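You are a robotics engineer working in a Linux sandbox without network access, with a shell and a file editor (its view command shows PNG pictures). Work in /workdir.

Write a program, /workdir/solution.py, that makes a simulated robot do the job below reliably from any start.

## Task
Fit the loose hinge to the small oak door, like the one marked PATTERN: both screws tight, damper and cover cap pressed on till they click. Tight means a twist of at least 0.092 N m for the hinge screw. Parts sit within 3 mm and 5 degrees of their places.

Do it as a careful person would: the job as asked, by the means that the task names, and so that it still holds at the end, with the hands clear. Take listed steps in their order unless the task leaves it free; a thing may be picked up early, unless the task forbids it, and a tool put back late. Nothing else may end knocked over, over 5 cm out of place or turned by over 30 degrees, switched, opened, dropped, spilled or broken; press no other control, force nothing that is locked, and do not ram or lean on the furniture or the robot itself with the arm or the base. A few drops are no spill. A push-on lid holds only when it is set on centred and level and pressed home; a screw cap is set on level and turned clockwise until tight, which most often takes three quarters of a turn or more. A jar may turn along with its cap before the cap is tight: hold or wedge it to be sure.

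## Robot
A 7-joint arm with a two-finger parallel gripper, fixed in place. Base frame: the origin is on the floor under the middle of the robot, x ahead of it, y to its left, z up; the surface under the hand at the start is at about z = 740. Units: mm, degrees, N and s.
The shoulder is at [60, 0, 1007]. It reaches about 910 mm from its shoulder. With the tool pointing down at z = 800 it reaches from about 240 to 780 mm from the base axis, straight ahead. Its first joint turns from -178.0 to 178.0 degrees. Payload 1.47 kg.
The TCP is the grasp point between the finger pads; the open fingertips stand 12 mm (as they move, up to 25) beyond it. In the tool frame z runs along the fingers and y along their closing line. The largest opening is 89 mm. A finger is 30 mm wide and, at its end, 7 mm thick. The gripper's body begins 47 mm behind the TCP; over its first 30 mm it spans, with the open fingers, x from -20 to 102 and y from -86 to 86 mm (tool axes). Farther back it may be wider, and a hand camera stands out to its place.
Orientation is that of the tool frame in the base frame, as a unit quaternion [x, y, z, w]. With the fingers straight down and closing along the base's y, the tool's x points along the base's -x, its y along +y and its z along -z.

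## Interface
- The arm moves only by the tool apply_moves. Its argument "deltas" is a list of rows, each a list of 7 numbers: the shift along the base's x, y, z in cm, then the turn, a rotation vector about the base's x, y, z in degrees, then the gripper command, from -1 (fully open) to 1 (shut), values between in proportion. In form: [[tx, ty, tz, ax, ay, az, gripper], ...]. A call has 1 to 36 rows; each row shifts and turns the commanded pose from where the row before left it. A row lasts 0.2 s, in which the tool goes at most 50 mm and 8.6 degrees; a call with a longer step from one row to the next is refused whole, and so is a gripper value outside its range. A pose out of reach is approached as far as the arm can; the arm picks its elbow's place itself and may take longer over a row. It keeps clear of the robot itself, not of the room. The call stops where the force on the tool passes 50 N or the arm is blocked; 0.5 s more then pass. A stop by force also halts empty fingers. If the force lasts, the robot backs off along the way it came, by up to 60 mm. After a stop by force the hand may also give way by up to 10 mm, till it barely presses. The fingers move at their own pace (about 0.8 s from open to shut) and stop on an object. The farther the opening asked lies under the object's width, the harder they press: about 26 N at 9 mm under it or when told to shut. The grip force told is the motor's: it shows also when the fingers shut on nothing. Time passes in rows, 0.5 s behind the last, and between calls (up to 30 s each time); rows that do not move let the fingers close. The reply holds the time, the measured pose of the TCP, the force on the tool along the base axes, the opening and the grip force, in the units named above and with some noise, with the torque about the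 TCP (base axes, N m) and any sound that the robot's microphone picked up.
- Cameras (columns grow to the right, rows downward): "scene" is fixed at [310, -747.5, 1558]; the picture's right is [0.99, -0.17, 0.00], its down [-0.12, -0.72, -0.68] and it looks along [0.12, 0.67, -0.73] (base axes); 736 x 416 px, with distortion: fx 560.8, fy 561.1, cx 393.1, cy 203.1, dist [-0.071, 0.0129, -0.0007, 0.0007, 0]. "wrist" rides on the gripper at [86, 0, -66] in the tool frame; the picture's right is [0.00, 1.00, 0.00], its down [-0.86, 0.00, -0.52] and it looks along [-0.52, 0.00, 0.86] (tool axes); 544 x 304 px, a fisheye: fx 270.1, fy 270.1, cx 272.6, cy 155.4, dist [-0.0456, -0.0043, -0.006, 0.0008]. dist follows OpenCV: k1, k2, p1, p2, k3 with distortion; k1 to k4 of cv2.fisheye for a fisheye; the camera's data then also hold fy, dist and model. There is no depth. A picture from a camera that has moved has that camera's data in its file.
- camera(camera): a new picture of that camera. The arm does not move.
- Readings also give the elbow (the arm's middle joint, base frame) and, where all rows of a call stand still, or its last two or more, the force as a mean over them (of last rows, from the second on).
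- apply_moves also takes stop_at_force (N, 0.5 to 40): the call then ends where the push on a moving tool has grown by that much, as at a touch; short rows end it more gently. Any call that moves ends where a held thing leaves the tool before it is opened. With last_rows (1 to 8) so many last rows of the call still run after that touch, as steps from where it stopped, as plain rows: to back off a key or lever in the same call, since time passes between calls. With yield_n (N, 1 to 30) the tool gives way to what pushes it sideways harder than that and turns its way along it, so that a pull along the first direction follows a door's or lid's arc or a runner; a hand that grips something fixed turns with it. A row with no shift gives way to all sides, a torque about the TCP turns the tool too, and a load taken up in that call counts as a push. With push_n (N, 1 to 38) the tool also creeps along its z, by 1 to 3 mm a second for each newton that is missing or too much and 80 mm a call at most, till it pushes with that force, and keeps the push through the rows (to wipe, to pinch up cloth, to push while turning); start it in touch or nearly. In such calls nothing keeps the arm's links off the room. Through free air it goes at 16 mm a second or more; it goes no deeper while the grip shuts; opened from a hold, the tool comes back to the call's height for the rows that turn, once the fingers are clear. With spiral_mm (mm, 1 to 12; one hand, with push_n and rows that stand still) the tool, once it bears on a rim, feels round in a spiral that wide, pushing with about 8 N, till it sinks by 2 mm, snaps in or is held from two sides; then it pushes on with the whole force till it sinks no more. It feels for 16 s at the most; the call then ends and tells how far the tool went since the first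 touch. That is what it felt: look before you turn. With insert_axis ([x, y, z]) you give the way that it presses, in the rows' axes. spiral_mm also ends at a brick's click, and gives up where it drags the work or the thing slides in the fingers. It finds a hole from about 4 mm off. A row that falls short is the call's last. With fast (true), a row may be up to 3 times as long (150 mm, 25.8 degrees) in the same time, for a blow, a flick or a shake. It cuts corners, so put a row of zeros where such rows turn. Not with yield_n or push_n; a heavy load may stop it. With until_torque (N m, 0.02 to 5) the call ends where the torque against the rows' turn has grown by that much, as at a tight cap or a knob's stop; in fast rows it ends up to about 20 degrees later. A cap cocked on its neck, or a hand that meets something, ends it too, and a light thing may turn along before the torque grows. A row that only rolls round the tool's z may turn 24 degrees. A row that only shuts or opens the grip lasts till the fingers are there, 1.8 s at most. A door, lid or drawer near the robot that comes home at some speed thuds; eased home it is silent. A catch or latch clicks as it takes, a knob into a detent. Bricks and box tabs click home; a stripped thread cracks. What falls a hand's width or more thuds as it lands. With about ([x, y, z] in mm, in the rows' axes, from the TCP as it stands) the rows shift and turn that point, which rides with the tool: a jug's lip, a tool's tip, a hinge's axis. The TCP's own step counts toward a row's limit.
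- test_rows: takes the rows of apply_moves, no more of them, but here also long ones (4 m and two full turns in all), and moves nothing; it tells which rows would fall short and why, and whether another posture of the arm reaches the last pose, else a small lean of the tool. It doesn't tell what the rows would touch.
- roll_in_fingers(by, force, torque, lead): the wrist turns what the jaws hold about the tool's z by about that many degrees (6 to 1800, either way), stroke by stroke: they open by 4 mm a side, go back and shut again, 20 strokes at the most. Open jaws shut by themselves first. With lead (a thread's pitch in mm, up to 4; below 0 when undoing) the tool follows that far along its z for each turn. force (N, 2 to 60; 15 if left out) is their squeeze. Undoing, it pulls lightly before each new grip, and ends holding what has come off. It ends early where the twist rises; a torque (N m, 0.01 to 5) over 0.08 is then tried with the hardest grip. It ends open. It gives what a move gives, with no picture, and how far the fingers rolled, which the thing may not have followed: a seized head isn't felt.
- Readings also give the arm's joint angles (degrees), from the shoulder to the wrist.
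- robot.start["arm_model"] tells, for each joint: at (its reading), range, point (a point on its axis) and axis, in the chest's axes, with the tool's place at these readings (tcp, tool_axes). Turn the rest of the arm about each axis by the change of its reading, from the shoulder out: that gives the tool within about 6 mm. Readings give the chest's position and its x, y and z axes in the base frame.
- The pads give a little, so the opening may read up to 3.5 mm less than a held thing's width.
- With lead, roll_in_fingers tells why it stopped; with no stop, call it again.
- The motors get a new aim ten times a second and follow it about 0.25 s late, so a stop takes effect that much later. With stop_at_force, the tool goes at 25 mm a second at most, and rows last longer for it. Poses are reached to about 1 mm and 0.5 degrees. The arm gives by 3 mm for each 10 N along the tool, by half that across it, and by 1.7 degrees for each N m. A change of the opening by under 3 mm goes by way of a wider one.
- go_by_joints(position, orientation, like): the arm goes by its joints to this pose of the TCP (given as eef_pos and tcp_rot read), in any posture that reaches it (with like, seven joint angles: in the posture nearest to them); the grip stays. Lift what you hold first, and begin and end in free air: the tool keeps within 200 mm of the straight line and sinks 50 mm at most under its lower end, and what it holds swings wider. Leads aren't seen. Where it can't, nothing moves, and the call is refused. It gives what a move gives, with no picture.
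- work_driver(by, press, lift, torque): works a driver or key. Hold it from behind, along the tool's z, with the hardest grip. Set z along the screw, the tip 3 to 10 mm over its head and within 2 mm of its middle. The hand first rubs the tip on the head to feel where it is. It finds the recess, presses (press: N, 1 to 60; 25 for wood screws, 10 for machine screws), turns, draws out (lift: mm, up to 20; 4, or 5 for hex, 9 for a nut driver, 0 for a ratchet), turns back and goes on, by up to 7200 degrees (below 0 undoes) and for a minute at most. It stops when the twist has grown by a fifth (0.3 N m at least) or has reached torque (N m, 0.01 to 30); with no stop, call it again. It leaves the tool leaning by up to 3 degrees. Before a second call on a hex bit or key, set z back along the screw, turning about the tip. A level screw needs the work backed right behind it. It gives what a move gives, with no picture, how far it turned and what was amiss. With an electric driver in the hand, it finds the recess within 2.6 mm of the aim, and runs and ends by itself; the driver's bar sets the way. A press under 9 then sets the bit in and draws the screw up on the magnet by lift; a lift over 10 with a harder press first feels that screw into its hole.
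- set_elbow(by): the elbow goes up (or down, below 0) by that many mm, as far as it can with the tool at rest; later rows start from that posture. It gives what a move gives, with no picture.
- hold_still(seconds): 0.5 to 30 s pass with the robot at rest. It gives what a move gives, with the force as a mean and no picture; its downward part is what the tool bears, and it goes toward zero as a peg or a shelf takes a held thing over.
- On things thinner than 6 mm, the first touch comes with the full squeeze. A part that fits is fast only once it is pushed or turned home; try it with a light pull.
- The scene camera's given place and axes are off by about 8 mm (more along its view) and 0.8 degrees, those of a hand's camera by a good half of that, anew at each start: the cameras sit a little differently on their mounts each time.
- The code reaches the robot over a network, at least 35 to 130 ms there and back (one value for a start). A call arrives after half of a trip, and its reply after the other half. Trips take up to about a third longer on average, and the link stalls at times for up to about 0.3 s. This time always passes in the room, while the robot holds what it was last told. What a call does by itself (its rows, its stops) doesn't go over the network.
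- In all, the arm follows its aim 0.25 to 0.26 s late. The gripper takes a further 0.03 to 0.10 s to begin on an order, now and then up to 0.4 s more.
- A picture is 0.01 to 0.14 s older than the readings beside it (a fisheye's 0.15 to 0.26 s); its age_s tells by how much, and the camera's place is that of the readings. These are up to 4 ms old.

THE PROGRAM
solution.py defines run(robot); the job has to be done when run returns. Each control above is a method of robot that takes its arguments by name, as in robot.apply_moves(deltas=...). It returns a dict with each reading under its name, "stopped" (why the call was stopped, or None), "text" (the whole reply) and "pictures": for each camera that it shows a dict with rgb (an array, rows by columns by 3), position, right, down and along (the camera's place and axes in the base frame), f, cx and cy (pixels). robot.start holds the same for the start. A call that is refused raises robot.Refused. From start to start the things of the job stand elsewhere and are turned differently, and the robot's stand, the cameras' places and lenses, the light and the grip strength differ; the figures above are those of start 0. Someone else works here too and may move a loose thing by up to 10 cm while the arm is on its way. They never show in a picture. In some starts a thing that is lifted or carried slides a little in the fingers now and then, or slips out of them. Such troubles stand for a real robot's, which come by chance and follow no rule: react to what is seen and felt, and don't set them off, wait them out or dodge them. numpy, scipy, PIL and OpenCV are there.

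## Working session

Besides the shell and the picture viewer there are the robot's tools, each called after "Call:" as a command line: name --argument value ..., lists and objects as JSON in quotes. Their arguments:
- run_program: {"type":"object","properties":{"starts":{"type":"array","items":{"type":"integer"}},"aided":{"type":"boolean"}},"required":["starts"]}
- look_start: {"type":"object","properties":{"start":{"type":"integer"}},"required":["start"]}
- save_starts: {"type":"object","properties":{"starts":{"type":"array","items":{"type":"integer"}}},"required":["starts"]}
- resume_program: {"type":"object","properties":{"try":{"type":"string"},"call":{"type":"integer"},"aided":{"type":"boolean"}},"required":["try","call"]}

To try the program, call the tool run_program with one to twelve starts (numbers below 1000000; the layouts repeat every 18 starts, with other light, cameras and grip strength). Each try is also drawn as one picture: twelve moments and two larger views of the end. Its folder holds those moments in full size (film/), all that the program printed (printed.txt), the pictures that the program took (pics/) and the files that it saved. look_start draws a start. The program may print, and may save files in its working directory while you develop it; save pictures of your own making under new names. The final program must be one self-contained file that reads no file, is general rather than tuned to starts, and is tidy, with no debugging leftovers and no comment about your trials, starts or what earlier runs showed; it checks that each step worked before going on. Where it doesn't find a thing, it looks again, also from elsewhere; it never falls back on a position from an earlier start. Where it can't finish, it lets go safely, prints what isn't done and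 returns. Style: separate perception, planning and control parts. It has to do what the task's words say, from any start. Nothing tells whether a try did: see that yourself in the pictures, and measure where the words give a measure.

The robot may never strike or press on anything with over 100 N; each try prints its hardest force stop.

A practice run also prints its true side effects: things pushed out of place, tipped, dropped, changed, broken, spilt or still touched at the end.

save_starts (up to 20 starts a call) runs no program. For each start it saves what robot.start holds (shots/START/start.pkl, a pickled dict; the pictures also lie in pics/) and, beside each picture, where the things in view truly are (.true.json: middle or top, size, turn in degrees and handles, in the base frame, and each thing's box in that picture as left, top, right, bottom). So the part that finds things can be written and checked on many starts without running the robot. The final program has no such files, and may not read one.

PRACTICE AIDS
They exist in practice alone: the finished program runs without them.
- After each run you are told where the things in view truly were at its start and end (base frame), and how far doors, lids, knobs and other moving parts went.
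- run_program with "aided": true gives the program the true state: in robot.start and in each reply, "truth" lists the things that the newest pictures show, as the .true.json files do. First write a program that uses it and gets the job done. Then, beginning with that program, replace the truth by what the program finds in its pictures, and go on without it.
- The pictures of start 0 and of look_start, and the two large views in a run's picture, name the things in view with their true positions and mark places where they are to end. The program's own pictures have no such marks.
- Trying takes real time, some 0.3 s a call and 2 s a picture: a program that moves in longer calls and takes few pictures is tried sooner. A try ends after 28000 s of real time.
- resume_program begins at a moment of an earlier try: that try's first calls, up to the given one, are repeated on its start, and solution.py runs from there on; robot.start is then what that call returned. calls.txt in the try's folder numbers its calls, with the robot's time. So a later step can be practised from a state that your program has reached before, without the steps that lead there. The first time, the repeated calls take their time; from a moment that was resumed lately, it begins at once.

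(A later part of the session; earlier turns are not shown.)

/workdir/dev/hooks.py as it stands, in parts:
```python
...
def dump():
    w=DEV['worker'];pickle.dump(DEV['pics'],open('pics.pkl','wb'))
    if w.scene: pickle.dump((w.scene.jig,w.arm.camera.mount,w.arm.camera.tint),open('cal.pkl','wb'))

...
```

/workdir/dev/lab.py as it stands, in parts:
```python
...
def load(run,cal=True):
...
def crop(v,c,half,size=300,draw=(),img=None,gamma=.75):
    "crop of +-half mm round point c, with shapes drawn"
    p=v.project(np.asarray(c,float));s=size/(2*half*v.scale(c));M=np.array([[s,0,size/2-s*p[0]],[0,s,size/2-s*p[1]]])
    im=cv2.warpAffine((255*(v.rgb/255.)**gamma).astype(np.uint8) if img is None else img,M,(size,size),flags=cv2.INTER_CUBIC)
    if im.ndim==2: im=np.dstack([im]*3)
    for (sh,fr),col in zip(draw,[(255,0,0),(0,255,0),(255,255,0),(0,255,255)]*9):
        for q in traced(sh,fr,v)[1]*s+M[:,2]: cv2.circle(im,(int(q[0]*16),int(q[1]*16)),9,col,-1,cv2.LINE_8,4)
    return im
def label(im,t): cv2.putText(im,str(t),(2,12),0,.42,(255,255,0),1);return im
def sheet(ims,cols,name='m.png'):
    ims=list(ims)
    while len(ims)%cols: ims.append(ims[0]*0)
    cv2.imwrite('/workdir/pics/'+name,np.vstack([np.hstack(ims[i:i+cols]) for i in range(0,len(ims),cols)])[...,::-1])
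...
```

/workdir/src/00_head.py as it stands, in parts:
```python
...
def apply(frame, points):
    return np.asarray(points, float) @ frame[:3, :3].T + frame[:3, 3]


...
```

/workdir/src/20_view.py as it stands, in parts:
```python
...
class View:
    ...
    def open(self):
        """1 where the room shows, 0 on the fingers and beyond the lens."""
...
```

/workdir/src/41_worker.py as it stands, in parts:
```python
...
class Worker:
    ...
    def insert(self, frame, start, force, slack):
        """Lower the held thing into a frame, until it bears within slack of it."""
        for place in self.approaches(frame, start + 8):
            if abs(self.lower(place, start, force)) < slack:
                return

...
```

```bash
cd /workdir && cat src/50_job.py src/90_run.py; cat dev/main.py dev/mk.sh dev/lab.py dev/lg.sh
```

```text
# ======================================================================================================================
# The job
# ======================================================================================================================

LEAD, THREAD, RECESS = 2.0, 10, 3   # the screw's advance in a turn, its way in, and the depth of its cross
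HEAD = 2                            # from the middle of the screw's head to its top
TIGHT = 0.25                        # N m, with a good margin over what the hinge screw needs


def helix(frame, turns, hold, push=0.0, floor=-np.inf):
    """Tool poses that turn a screw in from its frame, pressing on by push mm but sinking no lower than floor."""
    return [frame @ shift(z=max(floor, LEAD * (angle - turns[0]) / 360 - push)) @ turn(z=angle) @ hold for angle in turns]


class Job:
    """The steps of fitting the hinge. Each checks its own result and may be run again after a Trouble."""

    def __init__(self, worker):
        self.worker, self.arm, self.scene = worker, worker.arm, worker.scene
        self.holes = {screw: self.scene.jig @ place for screw, place in zip(self.scene.screws, SCREW_PLACES)}
        self.proud = {}        # how far each started screw still stands out
        self.fast = set()      # the screws that are tight and the clips that have clicked

    def fits_at(self, thing, frame):
        """A test of whether a hold lets the hand put the thing in that frame and open there."""
        planner = self.worker.planner(thing)
        return lambda hold: planner.free([frame @ hold, shift(z=HOVER) @ frame @ hold], GRIPS[thing.shape][0].width + 10).all()

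    def seat_hinge(self):
        worker, hinge, place = self.worker, self.scene.hinge, self.scene.jig @ HINGE_PLACE
        for _ in range(4):
            worker.locate(hinge)
            if distance(hinge.frame, place) < 2 and angle_between(hinge.frame[:3, 0], place[:3, 0]) < 2.5:
                return
            worker.fetch(hinge, self.fits_at(hinge, place))
            worker.insert(place, 15, 8, 2)
            worker.release()
        raise Trouble("the hinge does not sit square in its hole")

    def bites(self):
        """Whether the held screw withstands a light pull."""
        seated = self.arm.tool
        self.arm.move(shift(z=2.5) @ seated, rest=3)
        load = self.arm.load
        self.arm.move(seated)
        return load < -2

    def start_screw(self, screw, hole):
        """Set a screw into its hole and turn it with the fingers until its thread bites."""
        worker, planner, mouth = self.worker, self.worker.planner(screw), shift(z=THREAD) @ hole
        worker.locate(screw)
        worker.fetch(screw, lambda hold: len(planner.stroke(mouth, hold, 18)) > 5)
        turns = planner.stroke(mouth, worker.hold, 18)[:19]
        if len(turns) < 3:
            raise Trouble("the screw cannot be turned as it is held")
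        mouth, turns = mouth @ turn(z=turns[0]), turns - turns[0]
        for place in worker.approaches(mouth, 14):
            height = worker.lower(place, 6, 3)
            if abs(height) < 1.6:
                self.proud[screw] = THREAD - LEAD * np.ptp(turns) / 360
                self.arm.move(*helix(place, turns, worker.hold, push=2 - height))
                if self.bites():
                    return worker.release(8, 14)
                del self.proud[screw]
                self.arm.move(*helix(shift(z=6) @ place, turns, worker.hold)[::-1])

    def finger_stroke(self, screw, hole):
        """The most upright hold, clear of the flange, with which the fingers can turn the screw, and its turns."""
        planner = self.worker.planner(screw)
        choices = [(0, inset) for inset in SCREW_INSETS] + [(pitch, SCREW_INSETS[0]) for pitch in range(5, 31, 5)]
        holds = [shift(z=-0.5) @ pinch(0, *choice) for choice in choices]
        strokes = [planner.stroke(hole, hold, 15)[:19] for hold in holds]
        best = np.argmax([len(turns) * 0.97 ** pitch for turns, (pitch, _) in zip(strokes, choices)])
        if len(strokes[best]) < 3:
            raise Trouble("the fingers cannot turn the screw there")
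        return holds[best], strokes[best]

    def feel_head(self, screw, hole, above):
        """Measure with the shut fingertips how far the screw stands out."""
        self.arm.move(above, 3)
        self.arm.touch(THREAD + 8)
        tips = inverse(hole) @ self.arm.tool @ shift(z=fingertip(0))
        self.proud[screw] = tips[:3, 3] @ tips[:3, 2] / tips[2, 2] - HEAD
        screw.frame = shift(z=self.proud[screw]) @ hole
        self.arm.move(above, 15)
        if self.proud[screw] < -1.5:
            del self.proud[screw]
            raise Trouble("the screw is not in its hole")

    def run_down(self, screw, hole):
        """Turn the started screw in with the fingers, as long as they get a good hold of its head."""
        hold, turns = self.finger_stroke(screw, hole)
        upright = hold[2, 2] < -0.9999
        swing, least, sunk = (20, 2, 3.5) if upright else (8.4, 3.5, 5.8)
        turns = turns[::2] if upright else turns
        above = shift(z=THREAD + 8) @ hole @ turn(z=turns[0]) @ hold
        self.worker.travel(above)
        for _ in range(4):
            before = self.proud[screw]
            with suppress(Slip):
                for proud in np.arange(before, max(least, before - 6), -LEAD * np.ptp(turns) / 360):
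                    height = max(0, proud - sunk)
                    back = [shift(z=height + 4) @ hole @ turn(z=angle) @ hold for angle in turns[::-1]]
                    forth = helix(shift(z=height) @ hole, turns, hold, 1, -height)
                    self.arm.move(shift(z=-4) @ back[-1], 0, *forth, 15, *back, step=4, swing=swing)
            self.arm.lift(8)
            self.feel_head(screw, hole, above)
            if not least + 1 < self.proud[screw] < before - 0.5:
                return

    def set_screw(self, screw):
        if screw not in self.proud:
            self.start_screw(screw, self.holes[screw])
        self.arm.grip(15)
        self.run_down(screw, self.holes[screw])

    def drive(self, screw, hole):
        """Turn the screw with the held screwdriver, in quarter turns, until the twist says that it is tight."""
        worker, proud = self.worker, max(0, self.proud[screw])
        self.proud[screw] = min(proud + 2, THREAD)   # should this try fail, the next allows for a higher head
        bottom = shift(z=HEAD - RECESS) @ hole
        turns = worker.planner().stroke(bottom, worker.hold, 27)
        if len(turns) < 13:
            raise Trouble("the screwdriver cannot be turned as it is held")
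        turns = turns[len(turns) // 2 - 6:][:13]
        bottom, turns, clear = bottom @ turn(z=turns[0]), turns - turns[0], proud + RECESS + 3
        for place in worker.approaches(bottom, 14):
            for _ in range(int(4 * (proud + 1.5) / LEAD)):
                height = worker.lower(place, clear, 4)
                if not -2 < height < proud + RECESS + 1:
                    break
                if not self.arm.move(*helix(place, turns, worker.hold, 3 - height), swing=3.8, until_torque=TIGHT):
                    self.fast.add(screw)
                    return self.arm.lift(14, step=4)
                engaged = (worker.held_frame - place)[2, 3] < proud + 1
                self.arm.move(*helix(shift(z=clear + 1) @ place, turns, worker.hold)[::-1], step=4)
                if not engaged:
                    break

    def tighten(self):
        worker, driver = self.worker, self.scene.driver
        planner, loose = worker.planner(driver), [screw for screw in self.holes if screw not in self.fast]
        if not loose:
            return
        worker.locate(driver)
        worker.fetch(driver, lambda hold: all(len(planner.stroke(self.holes[screw], hold, 27)) > 14 for screw in loose))
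        worker.draw_out()
        for screw in loose:
            self.drive(screw, self.holes[screw])

    def put_driver_back(self):
        worker, driver = self.worker, self.scene.driver
        if worker.held:
            worker.park()
        for _ in range(3):
            worker.locate(driver)
            if distance(driver.frame, self.scene.jig @ DRIVER_PLACE) < 4:
                return
            worker.rearrange(driver)
        raise Trouble("the screwdriver is not in its stand")

    def clip_on(self, clip, offset):
        """Press the damper or the cap onto the hinge's arm until it clicks, and see that it stays."""
        worker, seat = self.worker, self.scene.hinge.frame @ offset
        if clip not in self.fast:
            worker.locate(clip)
            worker.fetch(clip, self.fits_at(clip, seat))
            clicks = self.arm.clicks
            for place in worker.approaches(seat, 24):
                worker.lower(place, 11, 20)
                if self.arm.clicks > clicks:
                    break
            self.fast.add(clip)
            worker.release()
        if not shows(worker.look_at(clip.middle, 160, 2), clip.shape, seat):
            self.fast.remove(clip)
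            raise Trouble(f"the {clip.shape.name} did not stay on")

    def steps(self):
        return [("seat the hinge", self.seat_hinge),
                ("set the first screw", partial(self.set_screw, self.scene.screws[0])),
                ("set the second screw", partial(self.set_screw, self.scene.screws[1])),
                ("tighten the screws", self.tighten),
                ("put the screwdriver back", self.put_driver_back),
                ("measure the fixed hinge", partial(self.worker.locate, self.scene.hinge)),
                ("press the damper on", partial(self.clip_on, self.scene.damper, DAMPER_PLACE)),
                ("press the cover cap on", partial(self.clip_on, self.scene.cap, CAP_PLACE))]


def persist(worker, name, step, tries=15):
    """Run a step until it works, with the hand made empty and clear before each new try; False if it never does."""
    for attempt in range(tries):
        try:
            if attempt:
                worker.recover()
            step()
            return True
        except (Trouble, worker.arm.robot.Refused) as trouble:
            print(f"While trying to {name}: {trouble}.")
    return False


def run(robot):
    worker = Worker(robot)
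    home = worker.arm.tool
    if not persist(worker, "find the work", worker.get_bearings, 2):
        print("Not done: the whole job.")
        return
    undone = list(itertools.dropwhile(lambda step: persist(worker, *step), Job(worker).steps()))
    persist(worker, "withdraw", partial(worker.withdraw, home), 3)
    print(f"Not done: {', '.join(name for name, _ in undone)}." if undone else "The hinge is fitted.")
exec(open('/workdir/dev/all.py').read())
#!/bin/bash
# mk.sh RUN CALL FIRST [LAST] [extra code]
cat > /workdir/solution.py <<EOT
exec(open('/workdir/dev/all.py').read())
def run(robot):
    w,j=restore(robot,'$1',$2);DEV['verbose']=1
    $5
    try:
        for step in j.steps()[$3:$4]:
            if not persist(w,*step): break
    except Exception: traceback.print_exc(file=__import__('sys').stdout,limit=-3)
    checkpoint('end');dump()
EOT
import glob,pickle,time,sys,os
for f in sorted(glob.glob('/workdir/src/[0-8]*.py')): exec(compile(open(f).read(),f,'exec'))
np.set_printoptions(precision=2,suppress=True,linewidth=200)
RUN={int(d.split('start')[1]):d for d in sorted(glob.glob('/workdir/runs/01[789]_*'))}
def load(run,cal=True):
    run=RUN.get(run,run);V=[];jig=None;mount=CAMERA_MOUNT
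    tint=None
    if cal: jig,mount,*tint=pickle.load(open(run+'/cal.pkl','rb'))
    cam=Camera();cam.mount=mount
    for p in pickle.load(open(run+'/pics.pkl','rb')):
        if p['model']!='fisheye': continue
        v=View(p,cam,p['read']['eef_pos'],p['read']['finger_gap']);v.tag=p.get('tag');v.truth=p.get('truth');v.p=p;V.append(v)
    if tint: cam.tint=tint[0]
    elif cal and len(V)>10: cam.tint=table_tint(V,jig)
    return V,jig
def crop(v,c,half,size=300,draw=(),img=None,gamma=.75):
    "crop of +-half mm round point c, with shapes drawn"
    p=v.project(np.asarray(c,float));s=size/(2*half*v.scale(c));M=np.array([[s,0,size/2-s*p[0]],[0,s,size/2-s*p[1]]])
    im=cv2.warpAffine((255*(v.rgb/255.)**gamma).astype(np.uint8) if img is None else img,M,(size,size),flags=cv2.INTER_CUBIC)
    if im.ndim==2: im=np.dstack([im]*3)
    for (sh,fr),col in zip(draw,[(255,0,0),(0,255,0),(255,255,0),(0,255,255)]*9):
        for q in traced(sh,fr,v)[1]*s+M[:,2]: cv2.circle(im,(int(q[0]*16),int(q[1]*16)),9,col,-1,cv2.LINE_8,4)
    return im
def label(im,t): cv2.putText(im,str(t),(2,12),0,.42,(255,255,0),1);return im
def sheet(ims,cols,name='m.png'):
    ims=list(ims)
    while len(ims)%cols: ims.append(ims[0]*0)
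    cv2.imwrite('/workdir/pics/'+name,np.vstack([np.hstack(ims[i:i+cols]) for i in range(0,len(ims),cols)])[...,::-1])
def show(T): return np.r_[T[:3,3],Rotation.from_matrix(T[:3,:3]).as_euler('ZYX',degrees=True)]
def groups(V):
    "close-up triples with the truth of their thing"
    V=[v for v in V if v.tag not in('survey','hole','driver')];out=[]
    for v in V:
        ts=[t for t in v.truth if t['name']==v.tag]
        if not ts: continue
        t=min(ts,key=lambda t:norm(v.project(t['centre'])-v.centre))
        if norm(v.project(t['centre'])-v.centre)>60: continue
        if out and out[-1][0]['centre']==t['centre']: out[-1][1].append(v)
        else: out.append((t,[v]))
    return [o for o in out if len(o[1])>1]
def refine_shape(shape,cases,free,reach=1.5,prior=2.,mount=False):
    "cases: (frame, views). Returns the shape's parameter changes with their sigmas."
    nb,nr,nd=len(shape.boxes),len(shape.rings),len(shape.rods);n=6*nb+4*nr+7*nd;H=np.eye(n)/prior**2;g=np.zeros(n)
    for frame,views in cases:
        A=[];Bm=[];E=[];Wt=[]
        for v in views:
            P,N,off,w=match_edges(shape,frame,v,reach)
            if not len(P): continue
            f=lambda Q,fr=frame:(v.project(apply(fr,Q))*N).sum(1)
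            e=f(P)-off;d=np.stack([(f(P+.01*a)-f(P))/.01 for a in np.eye(3)],1);J=np.zeros((len(P),n));used=np.zeros(len(P),bool)
            for k,r in enumerate(shape.rings):
                on=(abs(norm(P-r[:3])-r[3])<1e-6)&(abs(P[:,2]-r[2])<1e-6);o=6*nb+4*k;used|=on
                J[on,o:o+3]=d[on];J[on,o+3]=(d*unit(P-r[:3])).sum(1)[on]
            for k,b in enumerate(shape.boxes):
                b=np.reshape(b,(3,2));on=abs(P[:,:,None]-b)<1e-6;ok=(on.any(2).sum(1)==2)&((P>b[:,0]-1e-6)&(P<b[:,1]+1e-6)).all(1)&~used;used|=ok
                J[ok,6*k:6*k+6]=(on*d[:,:,None]).reshape(-1,6)[ok]
            for k,(a,b,r) in enumerate(shape.rods):
                a=np.array(a,float);u=b-a;t=(P-a)@u/(u@u);q=P-a-t[:,None]*u;on=(abs(norm(q)-r)<1e-6)&(t>-1e-6)&(t<1+1e-6)&~used;o=6*nb+4*nr+7*k;used|=on
                J[on,o:o+7]=np.c_[d*(1-t[:,None]),d*t[:,None],(d*unit(q)).sum(1)][on]
            K=[(f(P,nudge(frame,.01*np.eye(6)[k],pose(apply(frame,shape.middle))))-f(P))/.01 for k in free]
            if mount: K+=[(f(P,v.frame@inverse(nudge(v.frame,.01*s))@frame)-f(P))/.01 for s in np.eye(6)]
            A.append(J);Bm.append(np.stack(K,1));E.append(e);Wt.append(w/(1+(e/(.7*reach))**2)/2)
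        A,Bm,E,Wt=map(np.concatenate,(A,Bm,E,Wt));s=np.sqrt(Wt)[:,None];A=A*s;Bm=Bm*s;E=E*s[:,0]
        A=A-Bm@np.linalg.lstsq(Bm,A,rcond=None)[0];H+=A.T@A;g+=A.T@E
    x=-np.linalg.solve(H,g);sg=np.sqrt(1/np.diag(H));R=lambda a:tuple(np.round(a,1).tolist())
    new=Shape(shape.name,tuple(R(b+x[6*k:6*k+6]) for k,b in enumerate(shape.boxes)),tuple(R(r+x[6*nb+4*k:][:4]) for k,r in enumerate(shape.rings)),
      tuple((R(a+y[:3]),R(b+y[3:6]),round(float(r+y[6]),1)) for k,(a,b,r) in enumerate(shape.rods) for y in [x[6*nb+4*nr+7*k:]]),spacing=shape.spacing)
    for k,b in enumerate(new.boxes): print(shape.boxes[k],b,sg[6*k:6*k+6])
    print(new.rings,new.rods)
    return new
def truths(V,key):
    out={}
    for v in V:
        for t in v.truth:
            if key in t['name']: out[tuple(t['centre'])]=t
    return list(out.values())
#!/bin/bash
# lg.sh RUN [FROM TO]: notes only, or all lines between two calls
if [ -z "$2" ]; then grep -h '^####' /workdir/runs/$1/log.txt | cut -c6-190 | sed -E 's/ +/ /g; s/\[ /[/g; s/\. /  /g; s/ +/ /g'
else awk -v a=$2 -v b=$3 '$1+0==$1{n=$1} n>=a&&n<=b' /workdir/runs/$1/log.txt | sed -E "s/the commanded pose/CP/; s/, / /g; s/-?0\.0 -?0\.0 -?0\.0\]/]/; s/'stop_at_force': /F/; s/ +/ /g" | cut -c1-210; fi
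```

```bash
cd /workdir && cat dev/all.py; cat dev/ed.py; cat dev/chk.py; dev/lg.sh 044_start64 | head -90; ls runs/044_start64 | head -50
```

```text
import glob
for _f in sorted(glob.glob('/workdir/src/[0-9]*.py'))+['/workdir/dev/hooks.py']: exec(compile(open(_f).read(),_f,'exec'))
def sub(f,a,b):
    import glob
    f=glob.glob(f'/workdir/src/{f}_*.py')[0] if f.isdigit() else f
    s=open(f).read();assert s.count(a)==1,(f,s.count(a),a);open(f,'w').write(s.replace(a,b))
def between(f,a,b,new):
    "replace from the start of a up to the start of b (None: end of file)"
    import glob
    f=glob.glob(f'/workdir/src/{f}_*.py')[0] if f.isdigit() else f
    s=open(f).read();assert s.count(a)==1,(f,s.count(a),a);i=s.index(a);j=len(s) if b is None else s.index(b,i+1)
    open(f,'w').write(s[:i]+new+s[j:])
import glob,dis,builtins,re,ast
src=''.join(open(f).read() for f in sorted(glob.glob('/workdir/src/*.py')))
g={};code=compile(src,'all','exec');exec(code,g)
def walk(c):
    yield c
    for k in c.co_consts:
        if hasattr(k,'co_code'): yield from walk(k)
print('undefined',{i.argval for c in walk(code) for i in dis.get_instructions(c) if i.opname=='LOAD_GLOBAL' and i.argval not in g and not hasattr(builtins,i.argval)})
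names=[n.name for n in ast.walk(ast.parse(src)) if isinstance(n,(ast.FunctionDef,ast.ClassDef))]+[k for k in g if k.isupper()]
print('unused',[n for n in set(names) if len(re.findall(r'\b'+n+r'\b',src))<2])
print('lines',src.count('\n'),'longest',max(map(len,src.split('\n'))))
exec(open('/workdir/dev/all.py').read(),{})
[46] == seat the hinge clock 77.2 real 174
[55] examine hinge at [-202 125 11.] 1.88 [57.1 -14.5 0.5] mid [-201.9 124.8 10.2] true [-202.1 124.5 11 ] yaw -33 tilt 14
[55] grip hinge (array([-42., 0., 31., 0., 0., -0.]), 18, 16, 0)
[60] shows hinge True 1.26 mid [-201.9 124.8 10.2] true [-202.1 124.5 11 ] yaw -33 tilt 14
[66] shows hinge True 0.98 mid [-35.5 0.3 59 ] true [-35.1 0.6 60 ] yaw -90 tilt 0
[68] lower hinge -0.6 [-0.05 0.23] 
[82] examine hinge at [-36 0 36.] 1.86 [-0.2 -0 0.4] mid [-35.1 -0.2 36.3] true [-36.1 0.6 36 ] yaw -90 tilt 0
[83] == set the first screw clock 129.6 real 231
[92] examine screw at [-160 19 8.] 1.86 [0 0 0.] mid [-160.3 19 8.3] true [-159.1 20.5 8 ] yaw -116 tilt 0
[92] grip screw (array([5.2, -3 , 18.5, -30 , 0 , -0 ]), 9, 12, -10)
[96] shows screw True 0.50 mid [-160.3 19 8.3] true [-159.1 20.5 8 ] yaw -116 tilt 0
[103] shows screw True 0.30 mid [6.3 23.5 52.1] true [5.9 23.6 53 ] yaw 10 tilt 3
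[105] lower screw 0.5 [-0.28 -0.15] 
[108] bites True
[111] finger pitch 0 stroke 135
[126] proud 3.9
[133] proud 1.7
[133] == set the second screw clock 262.5 real 316
[147] examine screw at [83 -143 8.] 2.14 [6 0 0.] mid [82.5 -142.2 8.3] true [83 -141.4 8 ] yaw -38 tilt 0
[147] grip screw None
[147] grip screw None
[147] grip screw None
[147] grip screw (array([10.3, -0.3, 13 , -36 , 0 , -12 ]), 9, 6, 71)
[153] shows screw True 0.64 mid [82.5 -142.2 8.3] true [83 -141.4 8 ] yaw -38 tilt 0
[161] lower screw -0.0 [0.19 0.06] 
[174] examine screw at [104 -122 8.] 1.94 [3 0 0.] mid [102.9 -122.5 8.3] true [104 -121.4 8 ] yaw -10 tilt 0
[174] grip screw (array([5.2, -3 , 18.5, -30 , 0 , -0 ]), 9, 12, -10)
[180] shows screw True 0.73 mid [102.9 -122.5 8.3] true [104 -121.4 8 ] yaw -10 tilt 0
While trying to set the second screw: it slipped out of the fingers.
[197] examine screw at [6 -24 38.] none true [6.9 -23.4 39 ] yaw 20 tilt 0
[209] cands screw 0.71 [-39 242 16.] 0.56 [-61 333 4.] 0.39 [257 415 4.]
[220] examine screw at [-39 242 16.] none true [5.9 24.6 30 ] yaw -88 tilt 0
[229] examine screw at [-61 333 4.] none true [5.9 24.6 30 ] yaw -88 tilt 0
[259] cands screw 1.03 [-0 160 34.] 0.55 [53 229 34.] 0.40 [466 413 4.]
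[269] examine screw at [-0 160 34.] none true [5.9 24.6 30 ] yaw -88 tilt 0
[280] examine screw at [53 229 34.] none true [5.9 24.6 30 ] yaw -88 tilt 0
[289] examine screw at [466 413 4.] none true [5.9 24.6 30 ] yaw -88 tilt 0
[319] cands screw 0.79 [9 153 34.] 0.76 [-4 194 34.]
[331] examine screw at [9 153 34.] none true [5.9 24.6 30 ] yaw -88 tilt 0
[342] examine screw at [-4 194 34.] none true [5.9 24.6 30 ] yaw -88 tilt 0
While trying to set the second screw: the screw was not found.
[353] examine screw at [6 -24 38.] none true [6.9 -23.4 39 ] yaw 20 tilt 0
[365] cands screw 1.77 [-129 383 4.]
[376] examine screw at [-129 383 4.] none true [5.9 24.6 30 ] yaw -88 tilt 0
[407] cands screw 0.46 [466 -107 4.] 0.46 [10 -271 4.] 0.29 [186 -350 4.]
[416] examine screw at [466 -107 4.] none true [6.9 -23.4 39 ] yaw 20 tilt 0
[429] examine screw at [10 -271 4.] 1.05 [0 0 180.] mid [25.5 -267.7 8.3] true [6.9 -23.4 39 ] yaw 20 tilt 0
[441] examine screw at [186 -350 4.] none true [6.9 -23.4 39 ] yaw 20 tilt 0
[472] cands screw 0.55 [20 -276 4.] 0.36 [41 -83 4.]
[485] examine screw at [21 -276 4.] 1.17 [-170 80 0.] mid [28.1 -265.8 3.9] true [6.9 -23.4 39 ] yaw 20 tilt 0
[500] examine screw at [41 -83 4.] none true [6.9 -23.4 39 ] yaw 20 tilt 0
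[500] grip screw None
[500] grip screw None
[500] grip screw (array([-23 , 0 , -12.7, 180 , 80 , -0 ]), 9, 12, 42)
[506] shows screw False 0.10 mid [28.1 -265.8 3.9] true [6.9 -23.4 39 ] yaw 20 tilt 0
[518] examine screw at [28 -266 4.] 1.08 [6 0 0.] mid [24.8 -270.8 8.3] true [6.9 -23.4 39 ] yaw 20 tilt 0
[534] cands screw 0.76 [26 -268 4.]
[544] examine screw at [25 -268 4.] 0.99 [0 0 0.] mid [26.3 -270.3 8.3] true [6.9 -23.4 39 ] yaw 20 tilt 0
[575] cands screw 0.58 [35 -83 4.] 0.30 [-259 421 4.]
[589] examine screw at [35 -83 4.] none true [6.9 -23.4 39 ] yaw 20 tilt 0
[598] examine screw at [-259 421 4.] none true [5.9 24.6 30 ] yaw -88 tilt 0
[628] cands screw 0.73 [35 -84 4.] 0.46 [24 -263 4.] 0.35 [-96 -48 4.] 0.27 [-354 -205 4.]
[642] examine screw at [35 -84 4.] none true [6.9 -23.4 39 ] yaw 20 tilt 0
[655] examine screw at [24 -263 4.] 1.22 [-6 0 0.] mid [26.2 -268.9 8.3] true [6.9 -23.4 39 ] yaw 20 tilt 0
[668] examine screw at [-96 -48 4.] none true [6.9 -23.4 39 ] yaw 20 tilt 0
[677] examine screw at [-354 -205 4.] none true [6.9 -23.4 39 ] yaw 20 tilt 0
While trying to set the second screw: the screw is no longer where it was.
[690] examine screw at [26 -269 8.] 1.08 [-6 0 0.] mid [26 -267.2 8.3] true [6.9 -23.4 39 ] yaw 20 tilt 0
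[702] cands screw 1.85 [16 257 34.] 0.78 [5 220 39.] 0.51 [-353 -296 4.]
[713] examine screw at [15 257 34.] none true [5.9 24.6 30 ] yaw -88 tilt 0
[722] examine screw at [5 220 39.] none true [5.9 24.6 30 ] yaw -88 tilt 0
[752] cands screw 0.75 [-8 193 34.] 0.44 [84 -194 4.] 0.37 [464 406 4.] 0.36 [465 309 4.]
[762] examine screw at [-8 193 34.] none true [5.9 24.6 30 ] yaw -88 tilt 0
[777] examine screw at [84 -194 4.] none true [6.9 -23.4 39 ] yaw 20 tilt 0
[788] examine screw at [464 406 4.] none true [5.9 24.6 30 ] yaw -88 tilt 0
[797] examine screw at [465 309 4.] none true [5.9 24.6 30 ] yaw -88 tilt 0
[827] cands screw 0.78 [-0 209 34.]
[839] examine screw at [-0 209 34.] none true [5.9 24.6 30 ] yaw -88 tilt 0
[839] grip screw (array([-1.4, -0.4, 20.7, 15 , 10 , -0 ]), 9, 12, 10)
While trying to set the second screw: it slipped out of the fingers.
[858] examine screw at [26 -267 8.] 1.05 [-6 0 0.] mid [25.5 -267.6 8.3] true [6.9 -23.4 39 ] yaw 20 tilt 0
[870] cands screw 1.65 [-4 -22 34.] 0.68 [6 223 39.] 0.62 [26 -268 4.] 0.43 [-353 -299 4.]
[881] examine screw at [-4 -22 34.] none true [6.9 -23.4 39 ] yaw 20 tilt 0
[892] examine screw at [6 223 39.] none true [5.9 24.6 30 ] yaw -88 tilt 0
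[922] cands screw 0.38 [182 -357 4.] 0.36 [22 -263 4.]
[934] examine screw at [182 -357 4.] none true [6.9 -23.4 39 ] yaw 20 tilt 0
[944] examine screw at [22 -263 4.] 1.26 [-6 0 0.] mid [26.1 -269.2 8.3] true [6.9 -23.4 39 ] yaw 20 tilt 0
[975] cands screw 0.63 [0 202 34.] 0.43 [-96 22 4.] 0.33 [23 -270 4.]
[986] examine screw at [0 202 34.] none true [5.9 24.6 30 ] yaw -88 tilt 0
[1001] examine screw at [-96 22 4.] none true [5.9 24.6 30 ] yaw -88 tilt 0
cal.pkl
calls.txt
film
film.png
log.txt
pics
pics.pkl
printed.txt
solution.py
state_133.pkl
state_46.pkl
state_4748.pkl
state_83.pkl
```

```bash
cd /workdir && cat dev/hooks.py; dev/lg.sh 044_start64 180 200
```

```text
# development hooks, exec'd after the sources
import warnings;warnings.filterwarnings("ignore",message="Gimbal")
import pickle,time,os,traceback
np.set_printoptions(precision=2,suppress=True,linewidth=200)
DEV=dict(call=0,pics=[],truth={},worker=None,job=None,log=None,t0=time.time(),last=None,verbose=False)
def show(T): return np.r_[T[:3,3],Rotation.from_matrix(T[:3,:3]).as_euler('ZYX',degrees=True)].round(1)
def inj(T): return show(inverse(DEV['worker'].scene.jig)@T)
def say(*a):
    if DEV['verbose']: print('[%d]'%DEV['call'],*a)
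    if DEV['log']: print('####','[%d]'%DEV['call'],*a,file=DEV['log'],flush=True)
class Spy:
    def __init__(s,robot): s._r=robot;DEV['log']=open('log.txt','w');s.start=dict(robot.start);s.Refused=robot.Refused
    def __getattr__(s,name):
        def call(**k):
            try: r=getattr(s._r,name)(**k)
            except s.Refused as e: say('REFUSED',name,e);raise
            DEV['call']+=1;w=DEV['worker']
            if name=='camera':
                p=dict(r['pictures'][k['camera']]);p['truth']=r.get('truth');p['read']=DEV['last'];p['call']=DEV['call']
                p['tag']=[f.name for f in traceback.extract_stack()[-7:-2]]
                if w and w.held: p['held']=w.held.shape.name;p['hold']=w.hold
                if w and w.scene: p['frames']=[t.frame for t in w.scene.parts+[w.scene.driver]]
                DEV['pics'].append(p)
            elif 'eef_pos' in r:
                DEV['last']={a:b for a,b in r.items() if a not in('pictures','truth')}
                T=pose(r['eef_pos'],Rotation.from_quat(r['tcp_rot']).as_matrix());T=inverse(w.scene.jig)@T if w and w.scene else T
                d=np.array(k.get('deltas',[[0]*7]));ex=[l[:110] for l in r['text'].split('\n') if l.startswith(('heard','stopped','out of'))]
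                txt=' '.join(map(str,(DEV['call'],r['clock'],name[:5],len(d),(d[:,:6].sum(0)*[10,10,10,1,1,1]).round(1).tolist(),{a:b for a,b in k.items() if a not in('deltas','position','orientation','like')} or '','->',T[:3,3].round(1).tolist(),'hd %.0f'%heading_of(T),'F',r.get('mean force',r['wrist_force']),'Mz',r['torque'][2],'gap',r['finger_gap'],'q',np.round(r['joint angles']).astype(int).tolist(),[e.replace("the force on the tool changed by as much as was asked; the commanded pose now lies on the","force") for e in ex] or '')))
                print(txt,file=DEV['log'],flush=True)
                if DEV['verbose']>1: print(txt)
            return r
        return call
def true(name,near=None):
    key={'hinge':'loose','screw':'hinge screw','screwdriver':'driver'}.get(name,name)
    for p in DEV['pics'][::-1][:3]:
        ts=[t for t in p['truth'] or [] if key in t['name']]
        if ts:
            t=min(ts,key=lambda t:norm(t['centre']-near)) if near is not None else ts[0];J=DEV['worker'].scene.jig
            return 'true %s yaw %.0f tilt %s'%(apply(inverse(J),t['centre']).round(1),wrap(t['yaw']-show(J)[3]),t['tilt'])
    return ''
def after(cls,name,fn):
    old=getattr(cls,name) if isinstance(cls,type) else cls[name]
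    def new(*a,**k):
        r=old(*a,**k);fn(r,*a,**k);return r
    setattr(cls,name,new) if isinstance(cls,type) else cls.__setitem__(name,new)
def mid(shape,fr): return apply(inverse(DEV['worker'].scene.jig)@fr,shape.middle).round(1)
after(Scene,'candidates',lambda r,s,t,v,n,p=None:say('examine',t.shape.name,'at',apply(inverse(s.jig),p).round(),*(('%.2f'%r[0][0],inj(r[0][1])[3:],'mid',mid(t.shape,r[0][1])) if r else ('none',)),true(t.shape.name,p)) if p is not None else n>3 and say('cands',t.shape.name,*['%.2f %s'%(e,mid(t.shape,f).round()) for e,f in r[:4]]))
after(globals(),'shows',lambda r,v,sh,f:say('shows',sh.name,r,'%.2f'%edge_scores(sh,level_shifts(1,.5)@f,v,.3).max(),'mid',mid(sh,f),true(sh.name,f[:3,3])))
after(Job,'bites',lambda r,j:say('bites',r))
after(Job,'feel_head',lambda r,j,s,*a:say('proud %.1f'%j.proud[s]))
after(Job,'finger_stroke',lambda r,*a:say('finger pitch %.0f stroke %.0f'%(angle_between(r[0][:3,2],-Z),np.ptp(r[1]))))
after(Job,'drive',lambda r,*a:say('tight'))
after(Worker,'choose',lambda g,w,t,*a,**k:say('grip',t.shape.name,g and (show(g.hold@turn(x=180)),g.width,g.spare,round(g.cost))))
after(Worker,'lower',lambda h,w,fr,*a,**k:say('lower',w.held.shape.name,'%.1f'%h,(inverse(fr)@w.arm.tool@inverse(w.hold))[:2,3],w.arm.reading.get('heard','')))
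after(globals(),'fit_hold',lambda r,sh,h,v,*a:say('hold',sh.name,'change',show(h@inverse(r)),'mid',mid(sh,v.tool@inverse(r)),true(sh.name,v.tool[:3,3])))
def checkpoint(tag):
    w,j=DEV['worker'],DEV['job'];s=w.scene
    if DEV['pics'] and DEV['pics'][-1]['call']==DEV['call']: w.arm.move(w.arm.aim,rest=1)
    things=s.parts+[s.driver]
    pickle.dump(dict(jig=s.jig,cam=vars(w.arm.camera),frames=[t.frame for t in things],kin=vars(w.kinematics),aim=w.arm.aim,opening=w.arm.opening,hold=w.hold,held=things.index(w.held) if w.held else None,
        proud={things.index(k):v for k,v in j.proud.items()} if j else {},fast=[things.index(k) for k in j.fast] if j else []),open('state_%d.pkl'%DEV['call'],'wb'))
    say('==',tag,'clock',w.arm.reading['clock'],'real %.0f'%(time.time()-DEV['t0']))
def restore(robot,run,call):
    st=pickle.load(open(f'/workdir/runs/{run}/state_{call}.pkl','rb'));spy=Spy(robot);spy.start['arm_model']=pickle.load(open('/workdir/shots/0/start.pkl','rb'))['arm_model']
    w=DEV['worker']=Worker(spy);vars(w.kinematics).update(st['kin']);vars(w.arm.camera).update(st['cam']);w.scene=Scene(st['jig']);things=w.scene.parts+[w.scene.driver]
    for t,f in zip(things,st['frames']): t.frame=f
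    w.arm.aim,w.arm.opening,w.hold=st['aim'],st['opening'],st['hold'];w.held=None if st['held'] is None else things[st['held']];DEV['call']=call
    j=DEV['job']=Job(w);j.proud={things[k]:v for k,v in st['proud'].items()};j.fast={things[k] for k in st.get('fast',[])};return w,j
def dump():
    w=DEV['worker'];pickle.dump(DEV['pics'],open('pics.pkl','wb'))
    if w.scene: pickle.dump((w.scene.jig,w.arm.camera.mount,w.arm.camera.tint),open('cal.pkl','wb'))

after(Worker,'__init__',lambda r,w,*a:DEV.update(worker=w))
after(Job,'__init__',lambda r,j,*a:DEV.update(job=j))
_persist,_run=persist,run
def persist(w,name,*a):
    if w.scene: checkpoint(name)
    return _persist(w,name,*a)
_print=print
def print(*a,**k):
    _print(*a,**k)
    if 'file' not in k and DEV['log'] and str(a[0]).startswith(('While','Not')): _print('####',*a,file=DEV['log'],flush=True)
def run(robot):
    try: _run(Spy(robot))
    except Exception: traceback.print_exc(file=__import__('sys').stdout,limit=-4)
    say('real %.0f'%(time.time()-DEV['t0']));dump()
181 332.5 apply 8 [0.0 0.0 -32.0 ] {F6} -> [108.0 -125.4 34.0] hd -27 F [-0.4 0.0 0.3] Mz -0.02 gap 21.1 q [-27 54 0 69 0 58 1] 
182 333.6 apply 1 [0.0 0.0 0.0 ] -> [108.0 -125.4 33.9] hd -27 F [0.03 -0.01 -0.09] Mz 0.0 gap 9.2 q [-27 53 0 69 0 58 1] 
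183 334.8 apply 3 [0.0 0.0 12.0 ] -> [107.5 -124.8 45.4] hd -27 F [-0.3 1.0 0.3] Mz -0.03 gap 9.2 q [-27 52 0 69 0 59 1] 
184 338.9 apply 17 [-96.5 100.6 32.4 0.0 0.0 20.2] -> [11.5 -24.6 77.6] hd -7 F [-0.1 0.2 -0.3] Mz 0.0 gap 0.0 q [-25 25 4 110 -3 45 -13] 
#### While trying to set the second screw: it slipped out of the fingers.
185 339.9 apply 3 [0.0 0.0 0.0 ] -> [11.4 -24.5 77.9] hd -7 F [0.16 -0.07 0.38] Mz 0.01 gap 0.0 q [-25 25 4 110 -3 46 -13] ['stopped in row 2: the held thing left the tool; CP is now the measured one']
186 340.9 apply 1 [0.0 0.0 0.0 ] -> [11.4 -24.5 77.9] hd -7 F [0.08 -0.02 -0.29] Mz 0.0 gap 8.0 q [-25 25 4 110 -3 46 -13] 
187 341.8 apply 2 [0.0 0.0 15.0 ] -> [11.4 -24.7 93.5] hd -7 F [-0.2 -0.3 0.1] Mz 0.01 gap 8.0 q [-25 23 4 109 -2 48 -13] 
188 343.0 go_by 1 [0 0 0 0 0 0] -> [26.6 10.0 152.1] hd 22 F [0.3 0.1 -0.4] Mz 0.03 gap 8.0 q [-13 16 -1 111 -14 50 -26] 
189 344.6 apply 1 [0.0 0.0 0.0 ] -> [26.1 9.8 152.2] hd 22 F [0.09 -0.06 0.03] Mz 0.0 gap 88.6 q [-13 16 -1 111 -14 50 -26] 
190 345.3 apply 1 [0.0 0.0 0.0 ] -> [26.1 9.8 152.2] hd 22 F [0.0 -0.13 -0.08] Mz -0.02 gap 88.6 q [-13 16 -1 111 -14 50 -26] 
192 347.4 go_by 1 [0 0 0 0 0 0] -> [33.2 -47.4 153.5] hd -60 F [0.1 0.9 -0.7] Mz 0.03 gap 88.6 q [-21 29 -1 88 -1 70 38] 
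193 348.2 apply 1 [0.0 0.0 0.0 ] -> [33.2 -47.4 153.4] hd -60 F [0.02 -0.08 0.12] Mz -0.01 gap 88.6 q [-21 29 -1 88 -1 70 38] 
195 350.3 go_by 1 [0 0 0 0 0 0] -> [-31.4 -9.2 152.8] hd -22 F [0.0 0.3 0.1] Mz 0.01 gap 88.6 q [-25 -1 4 146 3 4 -3] 
196 351.1 apply 1 [0.0 0.0 0.0 ] -> [-31.2 -9.6 152.7] hd -22 F [0.2 0.04 0.23] Mz -0.01 gap 88.6 q [-25 -1 4 146 3 4 -3] 
#### [197] examine screw at [ 6. -24. 38.] none true [ 6.9 -23.4 39. ] yaw 20 tilt 0
198 354.2 go_by 1 [0 0 0 0 0 0] -> [-42.6 -62.2 190.1] hd -142 F [0.5 0.2 0.3] Mz 0.01 gap 88.6 q [-25 8 -4 114 6 56 109] 
199 355.0 apply 1 [0.0 0.0 0.0 ] -> [-42.3 -61.9 189.8] hd -142 F [0.05 0.35 0.03] Mz -0.02 gap 88.6 q [-25 8 -4 114 6 56 109] 
```

```bash
cd /workdir && ls -la runs/044_start64/pics.pkl; ls runs | wc -l; df -h /workdir | tail -1; cat dev/t24.py
```

```text
-rw-r--r-- 1 agent agent 638730476 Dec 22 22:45 runs/044_start64/pics.pkl
144
/dev/vda        252G  8.0G   74G  10% /
import sys; sys.path.insert(0,'/workdir/dev')
import lab
from lab import *
from multiprocessing import Pool
src=open('/workdir/src/21_parts.py').read();src=src[src.index('def fit_screw'):];src=src[:src.rindex('    return ')]+'    return [polished(frame) for _, frame in (*standing, lying)]'
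exec(src.replace('def fit_screw','def fit3'))
def one(run):
    out=[]
    V,jig=load(run);bare=Terrain(jig)
    for l in [l for l in open(run+'/log.txt') if 'examine screw ' in l and 'true' in l and 'none' not in l]:
        c=int(l.split('[')[1].split(']')[0]);views=[v for v in V if v.p['call']<=c][-3:]
        tr=apply(jig,np.array(l.split('true [')[1].split(']')[0].split(),float));tilt=int(l.split()[-1]);at=apply(jig,np.array(l.split('at [')[1].split(']')[0].split(),float))
        if norm(tr-at)>30: continue
        s=Scene(jig);ps=[(p,v) for p,v in s.sightings(s.screws[0],views,bare,bare) if norm((p-tr)[:2])<12]
        if not ps: continue
        p,vote=ps[0];r=fit3(best_views(views,p,bare),p,p[2]-bare.above(p));k=0 if tilt<30 else 1 if tilt>150 else 2
        sc=np.array([e for e,_ in r]);out.append((run[5:],c,k,sc,vote,norm((apply(r[k][1],SCREW.middle)-tr)[:2])))
    return out
if __name__=='__main__':
    cv2.setNumThreads(1)
    R=sum(Pool(2).map(one,sorted(glob.glob('runs/'+sys.argv[1]))),[])
    for k in range(3):
        A=[r for r in R if r[2]==k]
        for j in range(3):
            if j!=k and A: print('true',k,'vs',j,len(A),np.sort([r[3][k]-r[3][j] for r in A])[:12])
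        if A: print('  score',np.sort([r[3][k]+r[4] for r in A])[:8],'err',np.sort([r[5] for r in A])[-6:])
```

```bash
cd /workdir && cat > /tmp/a.py <<'E'
import sys; sys.path.insert(0,'/workdir/dev')
from lab import *
V,jig=load('runs/044_start64')
ims=[]
for c,p in ((197,(6.9,-23.4,39)),(655,(26,-269,8)),(839,(0,209,34))):
    vs=[v for v in V if v.p['call']<=c][-3:]
    for v in vs: ims.append(label(crop(v,apply(jig,p),45,400),v.p['call']))
sheet(ims,3)
pickle.dump([v.p for v in V if v.p['call']<=1100],open('/tmp/p64.pkl','wb'))
E
python3 /tmp/a.py
```

```text
(no output)
```

View /workdir/pics/m.png

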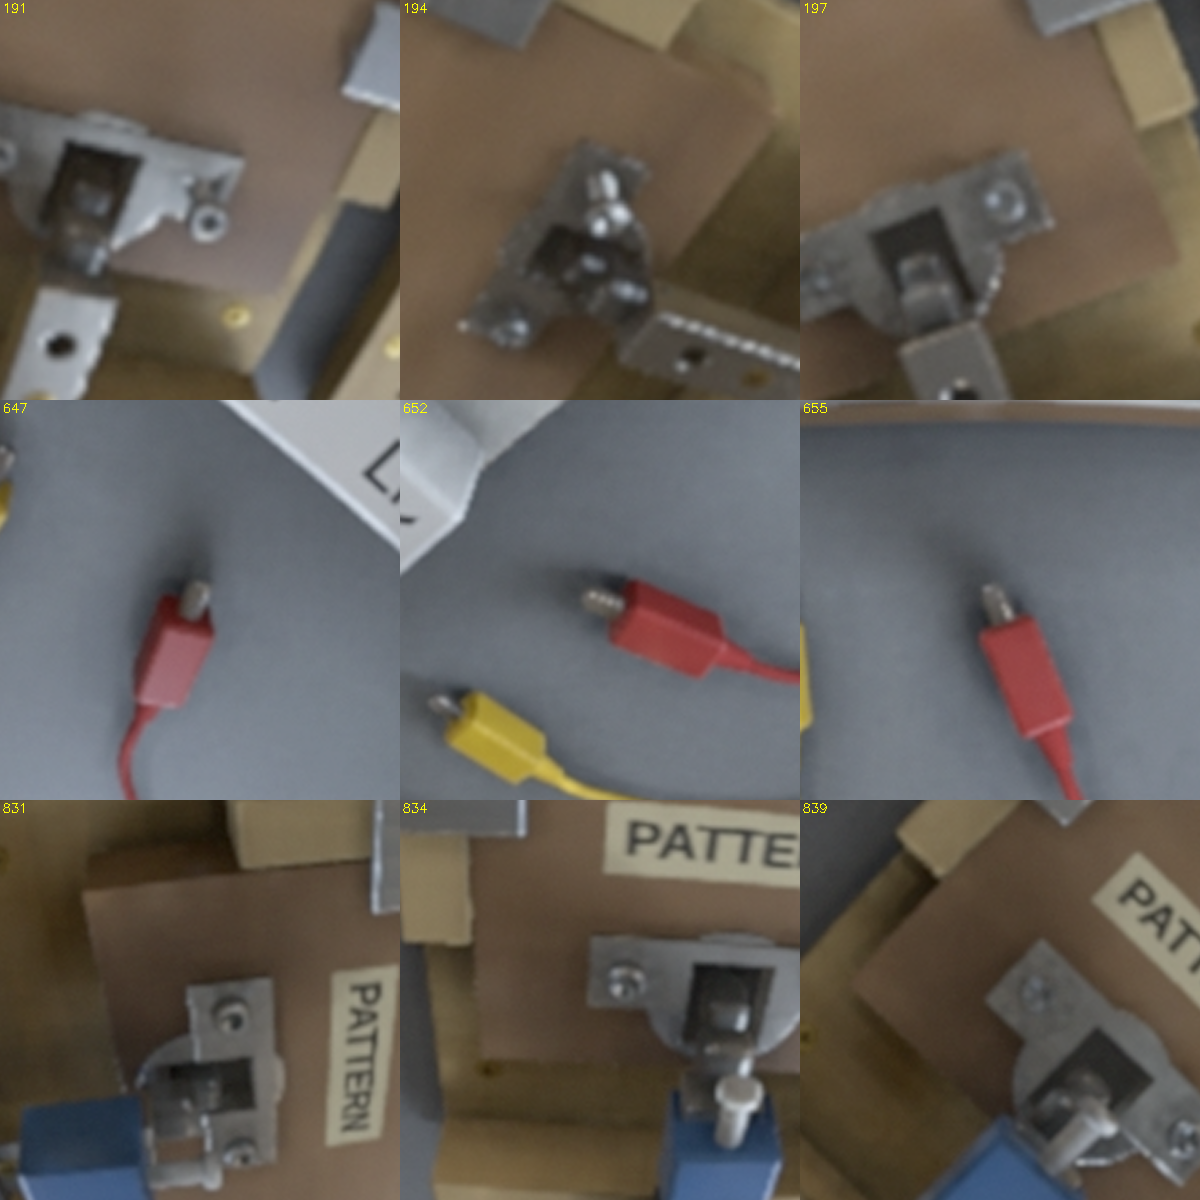

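```bash
cd /workdir && dev/lg.sh 044_start64 | grep 'examine screw' | grep -v none | awk '{print}' | sed -E 's/true.*//' | tail -n +4 | sort -t']' -k3 -r | head -70
```

```text
[3735] examine screw at [32 -252 4.] 1.44 [-3 0 180.] mid [42.8 -246.6 8.3] 
[3293] examine screw at [32 -257 8.] 1.34 [-6 0 0.] mid [32.5 -256.8 8.3] 
[3531] examine screw at [17 -264 4.] 1.33 [0 0 180.] mid [33.7 -258.4 8.3] 
[2918] examine screw at [33 -255 4.] 1.31 [-143 80 -0.] mid [30.4 -256.3 3.9] 
[2115] examine screw at [31 -254 8.] 1.30 [-6 0 0.] mid [31.7 -255.7 8.3] 
[3755] examine screw at [48 -233 8.] 1.29 [-6 0 0.] mid [42.9 -234.4 8.3] 
[4608] examine screw at [43 -221 8.] 1.28 [110 80 0.] mid [49.7 -202 3.9] 
[3661] examine screw at [42 -247 4.] 1.28 [-6 0 0.] mid [43 -246.1 8.3] 
[944] examine screw at [22 -263 4.] 1.26 [-6 0 0.] mid [26.1 -269.2 8.3] 
[2269] examine screw at [32 -255 4.] 1.25 [6 0 180.] mid [31 -256.5 8.3] 
[1411] examine screw at [33 -253 9.] 1.25 [-6 0 0.] mid [32.9 -255.6 8.3] 
[2729] examine screw at [31 -255 8.] 1.25 [-6 0 0.] mid [31.5 -256.1 8.3] 
[3861] examine screw at [43 -234 8.] 1.25 [-3 0 0.] mid [42.4 -234.1 8.3] 
[4651] examine screw at [43 -221 8.] 1.24 [110 80 0.] mid [49.5 -202 3.9] 
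[3392] examine screw at [32 -256 8.] 1.24 [-6 0 0.] mid [33.6 -257.2 8.3] 
[3098] examine screw at [33 -255 4.] 1.24 [-143 80 -0.] mid [30.3 -256.5 3.9] 
[3250] examine screw at [32 -257 4.] 1.23 [-6 0 0.] mid [32.3 -256.7 8.3] 
[2995] examine screw at [33 -255 4.] 1.22 [-6 0 0.] mid [33.4 -254.7 8.3] 
[655] examine screw at [24 -263 4.] 1.22 [-6 0 0.] mid [26.2 -268.9 8.3] 
[3186] examine screw at [31 -257 4.] 1.21 [-6 0 0.] mid [31.6 -255.2 8.3] 
[4727] examine screw at [42 -221 8.] 1.20 [86 80 -0.] mid [47.1 -202.3 3.9] 
[2291] examine screw at [31 -257 8.] 1.20 [-6 0 0.] mid [32.3 -255.4 8.3] 
[3510] examine screw at [28 -215 8.] 1.20 [-6 0 0.] mid [26.1 -215 8.3] 
[3918] examine screw at [43 -234 8.] 1.20 [-3 0 0.] mid [42.3 -234.5 8.3] 
[2377] examine screw at [33 -255 4.] 1.19 [-6 0 0.] mid [32.9 -254.9 8.3] 
[2801] examine screw at [32 -258 4.] 1.19 [-3 0 0.] mid [31.3 -256.7 8.3] 
[2516] examine screw at [26 -217 8.] 1.17 [-67 80 0.] mid [23.2 -208.5 3.9] 
[485] examine screw at [21 -276 4.] 1.17 [-170 80 0.] mid [28.1 -265.8 3.9] 
[4078] examine screw at [43 -221 8.] 1.15 [-33 80 0.] mid [34.1 -218.7 3.9] 
[1307] examine screw at [3 -264 4.] 1.13 [-6 0 180.] mid [18.6 -259.4 8.3] 
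[4345] examine screw at [42 -221 8.] 1.13 [-33 80 0.] mid [34.4 -218.7 3.9] 
[2038] examine screw at [32 -256 4.] 1.13 [-143 80 -0.] mid [30.6 -256.5 3.9] 
[4191] examine screw at [34 -219 4.] 1.10 [-63 80 0.] mid [22.7 -208.6 3.9] 
[1030] examine screw at [26 -269 8.] 1.10 [-6 0 0.] mid [26 -268.1 8.3] 
[1510] examine screw at [33 -255 4.] 1.10 [-157 80 -0.] mid [29.8 -255.4 3.9] 
[3052] examine screw at [26 -217 8.] 1.09 [-67 80 0.] mid [23.2 -208.9 3.9] 
[3632] examine screw at [42 -246 9.] 1.09 [-6 0 0.] mid [42.3 -246.2 8.3] 
[4389] examine screw at [34 -219 4.] 1.09 [-6 0 0.] mid [26.6 -213.7 8.3] 
[4010] examine screw at [42 -221 8.] 1.09 [-33 80 0.] mid [34 -218.7 3.9] 
[4234] examine screw at [26 -216 8.] 1.09 [-33 80 0.] mid [33.8 -217.9 3.9] 
[1318] examine screw at [9 -267 4.] 1.09 [-3 0 180.] mid [19.1 -259.2 8.3] 
[518] examine screw at [28 -266 4.] 1.08 [6 0 0.] mid [24.8 -270.8 8.3] 
[3981] examine screw at [43 -219 8.] 1.08 [-6 0 180.] mid [42.3 -221.2 8.3] 
[2051] examine screw at [15 -260 4.] 1.08 [-6 0 0.] mid [31.2 -256.6 8.3] 
[690] examine screw at [26 -269 8.] 1.08 [-6 0 0.] mid [26 -267.2 8.3] 
[4662] examine screw at [41 -197 4.] 1.07 [6 0 0.] mid [41.6 -220.7 8.3] 
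[2650] examine screw at [23 -209 4.] 1.07 [-66 80 0.] mid [23.1 -209 3.9] 
[4533] examine screw at [43 -221 8.] 1.06 [-6 0 0.] mid [40.9 -221.4 8.3] 
[1855] examine screw at [26 -265 4.] 1.06 [-6 0 0.] mid [31.2 -258.4 8.3] 
[3020] examine screw at [30 -256 4.] 1.06 [-140 80 -0.] mid [31.7 -254.3 3.9] 
[429] examine screw at [10 -271 4.] 1.05 [0 0 180.] mid [25.5 -267.7 8.3] 
[3595] examine screw at [34 -258 4.] 1.05 [-6 0 0.] mid [33.7 -257.2 8.3] 
[858] examine screw at [26 -267 8.] 1.05 [-6 0 0.] mid [25.5 -267.6 8.3] 
[1442] examine screw at [26 -216 8.] 1.04 [-66 80 0.] mid [23 -208.9 3.9] 
[3722] examine screw at [28 -215 8.] 1.03 [-66 80 0.] mid [22.8 -208.5 3.9] 
[2927] examine screw at [15 -261 4.] 1.02 [-6 0 180.] mid [30.5 -256.3 8.3] 
[3210] examine screw at [30 -256 4.] 1.02 [-3 0 0.] mid [30.8 -259.9 8.3] 
[3449] examine screw at [35 -256 8.] 1.02 [-143 80 -0.] mid [32 -258.2 3.9] 
[3464] examine screw at [27 -217 8.] 1.01 [3 0 0.] mid [25.8 -213.8 8.3] 
[4466] examine screw at [35 -218 4.] 1.01 [-33 80 0.] mid [34.9 -218.9 3.9] 
[1218] examine screw at [26 -268 8.] 1.01 [-143 80 -0.] mid [18.2 -260 3.9] 
[544] examine screw at [25 -268 4.] 0.99 [0 0 0.] mid [26.3 -270.3 8.3] 
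[2362] examine screw at [28 -215 8.] 0.99 [-64 80 0.] mid [23 -208.8 3.9] 
[1996] examine screw at [31 -255 8.] 0.99 [-6 0 0.] mid [31.4 -256.3 8.3] 
[3107] examine screw at [15 -260 4.] 0.98 [-6 0 180.] mid [31.5 -255.4 8.3] 
[2471] examine screw at [31 -256 4.] 0.97 [3 0 0.] mid [32.4 -254.9 8.3] 
[4570] examine screw at [38 -205 9.] 0.96 [0 0 0.] mid [41.9 -223.1 8.3] 
[3676] examine screw at [26 -215 8.] 0.96 [-66 80 0.] mid [23.3 -208.8 3.9] 
[2568] examine screw at [15 -261 4.] 0.95 [-6 0 0.] mid [30.9 -257.2 8.3] 
[1519] examine screw at [14 -261 4.] 0.94 [-3 0 0.] mid [30.9 -257.4 8.3] 
```

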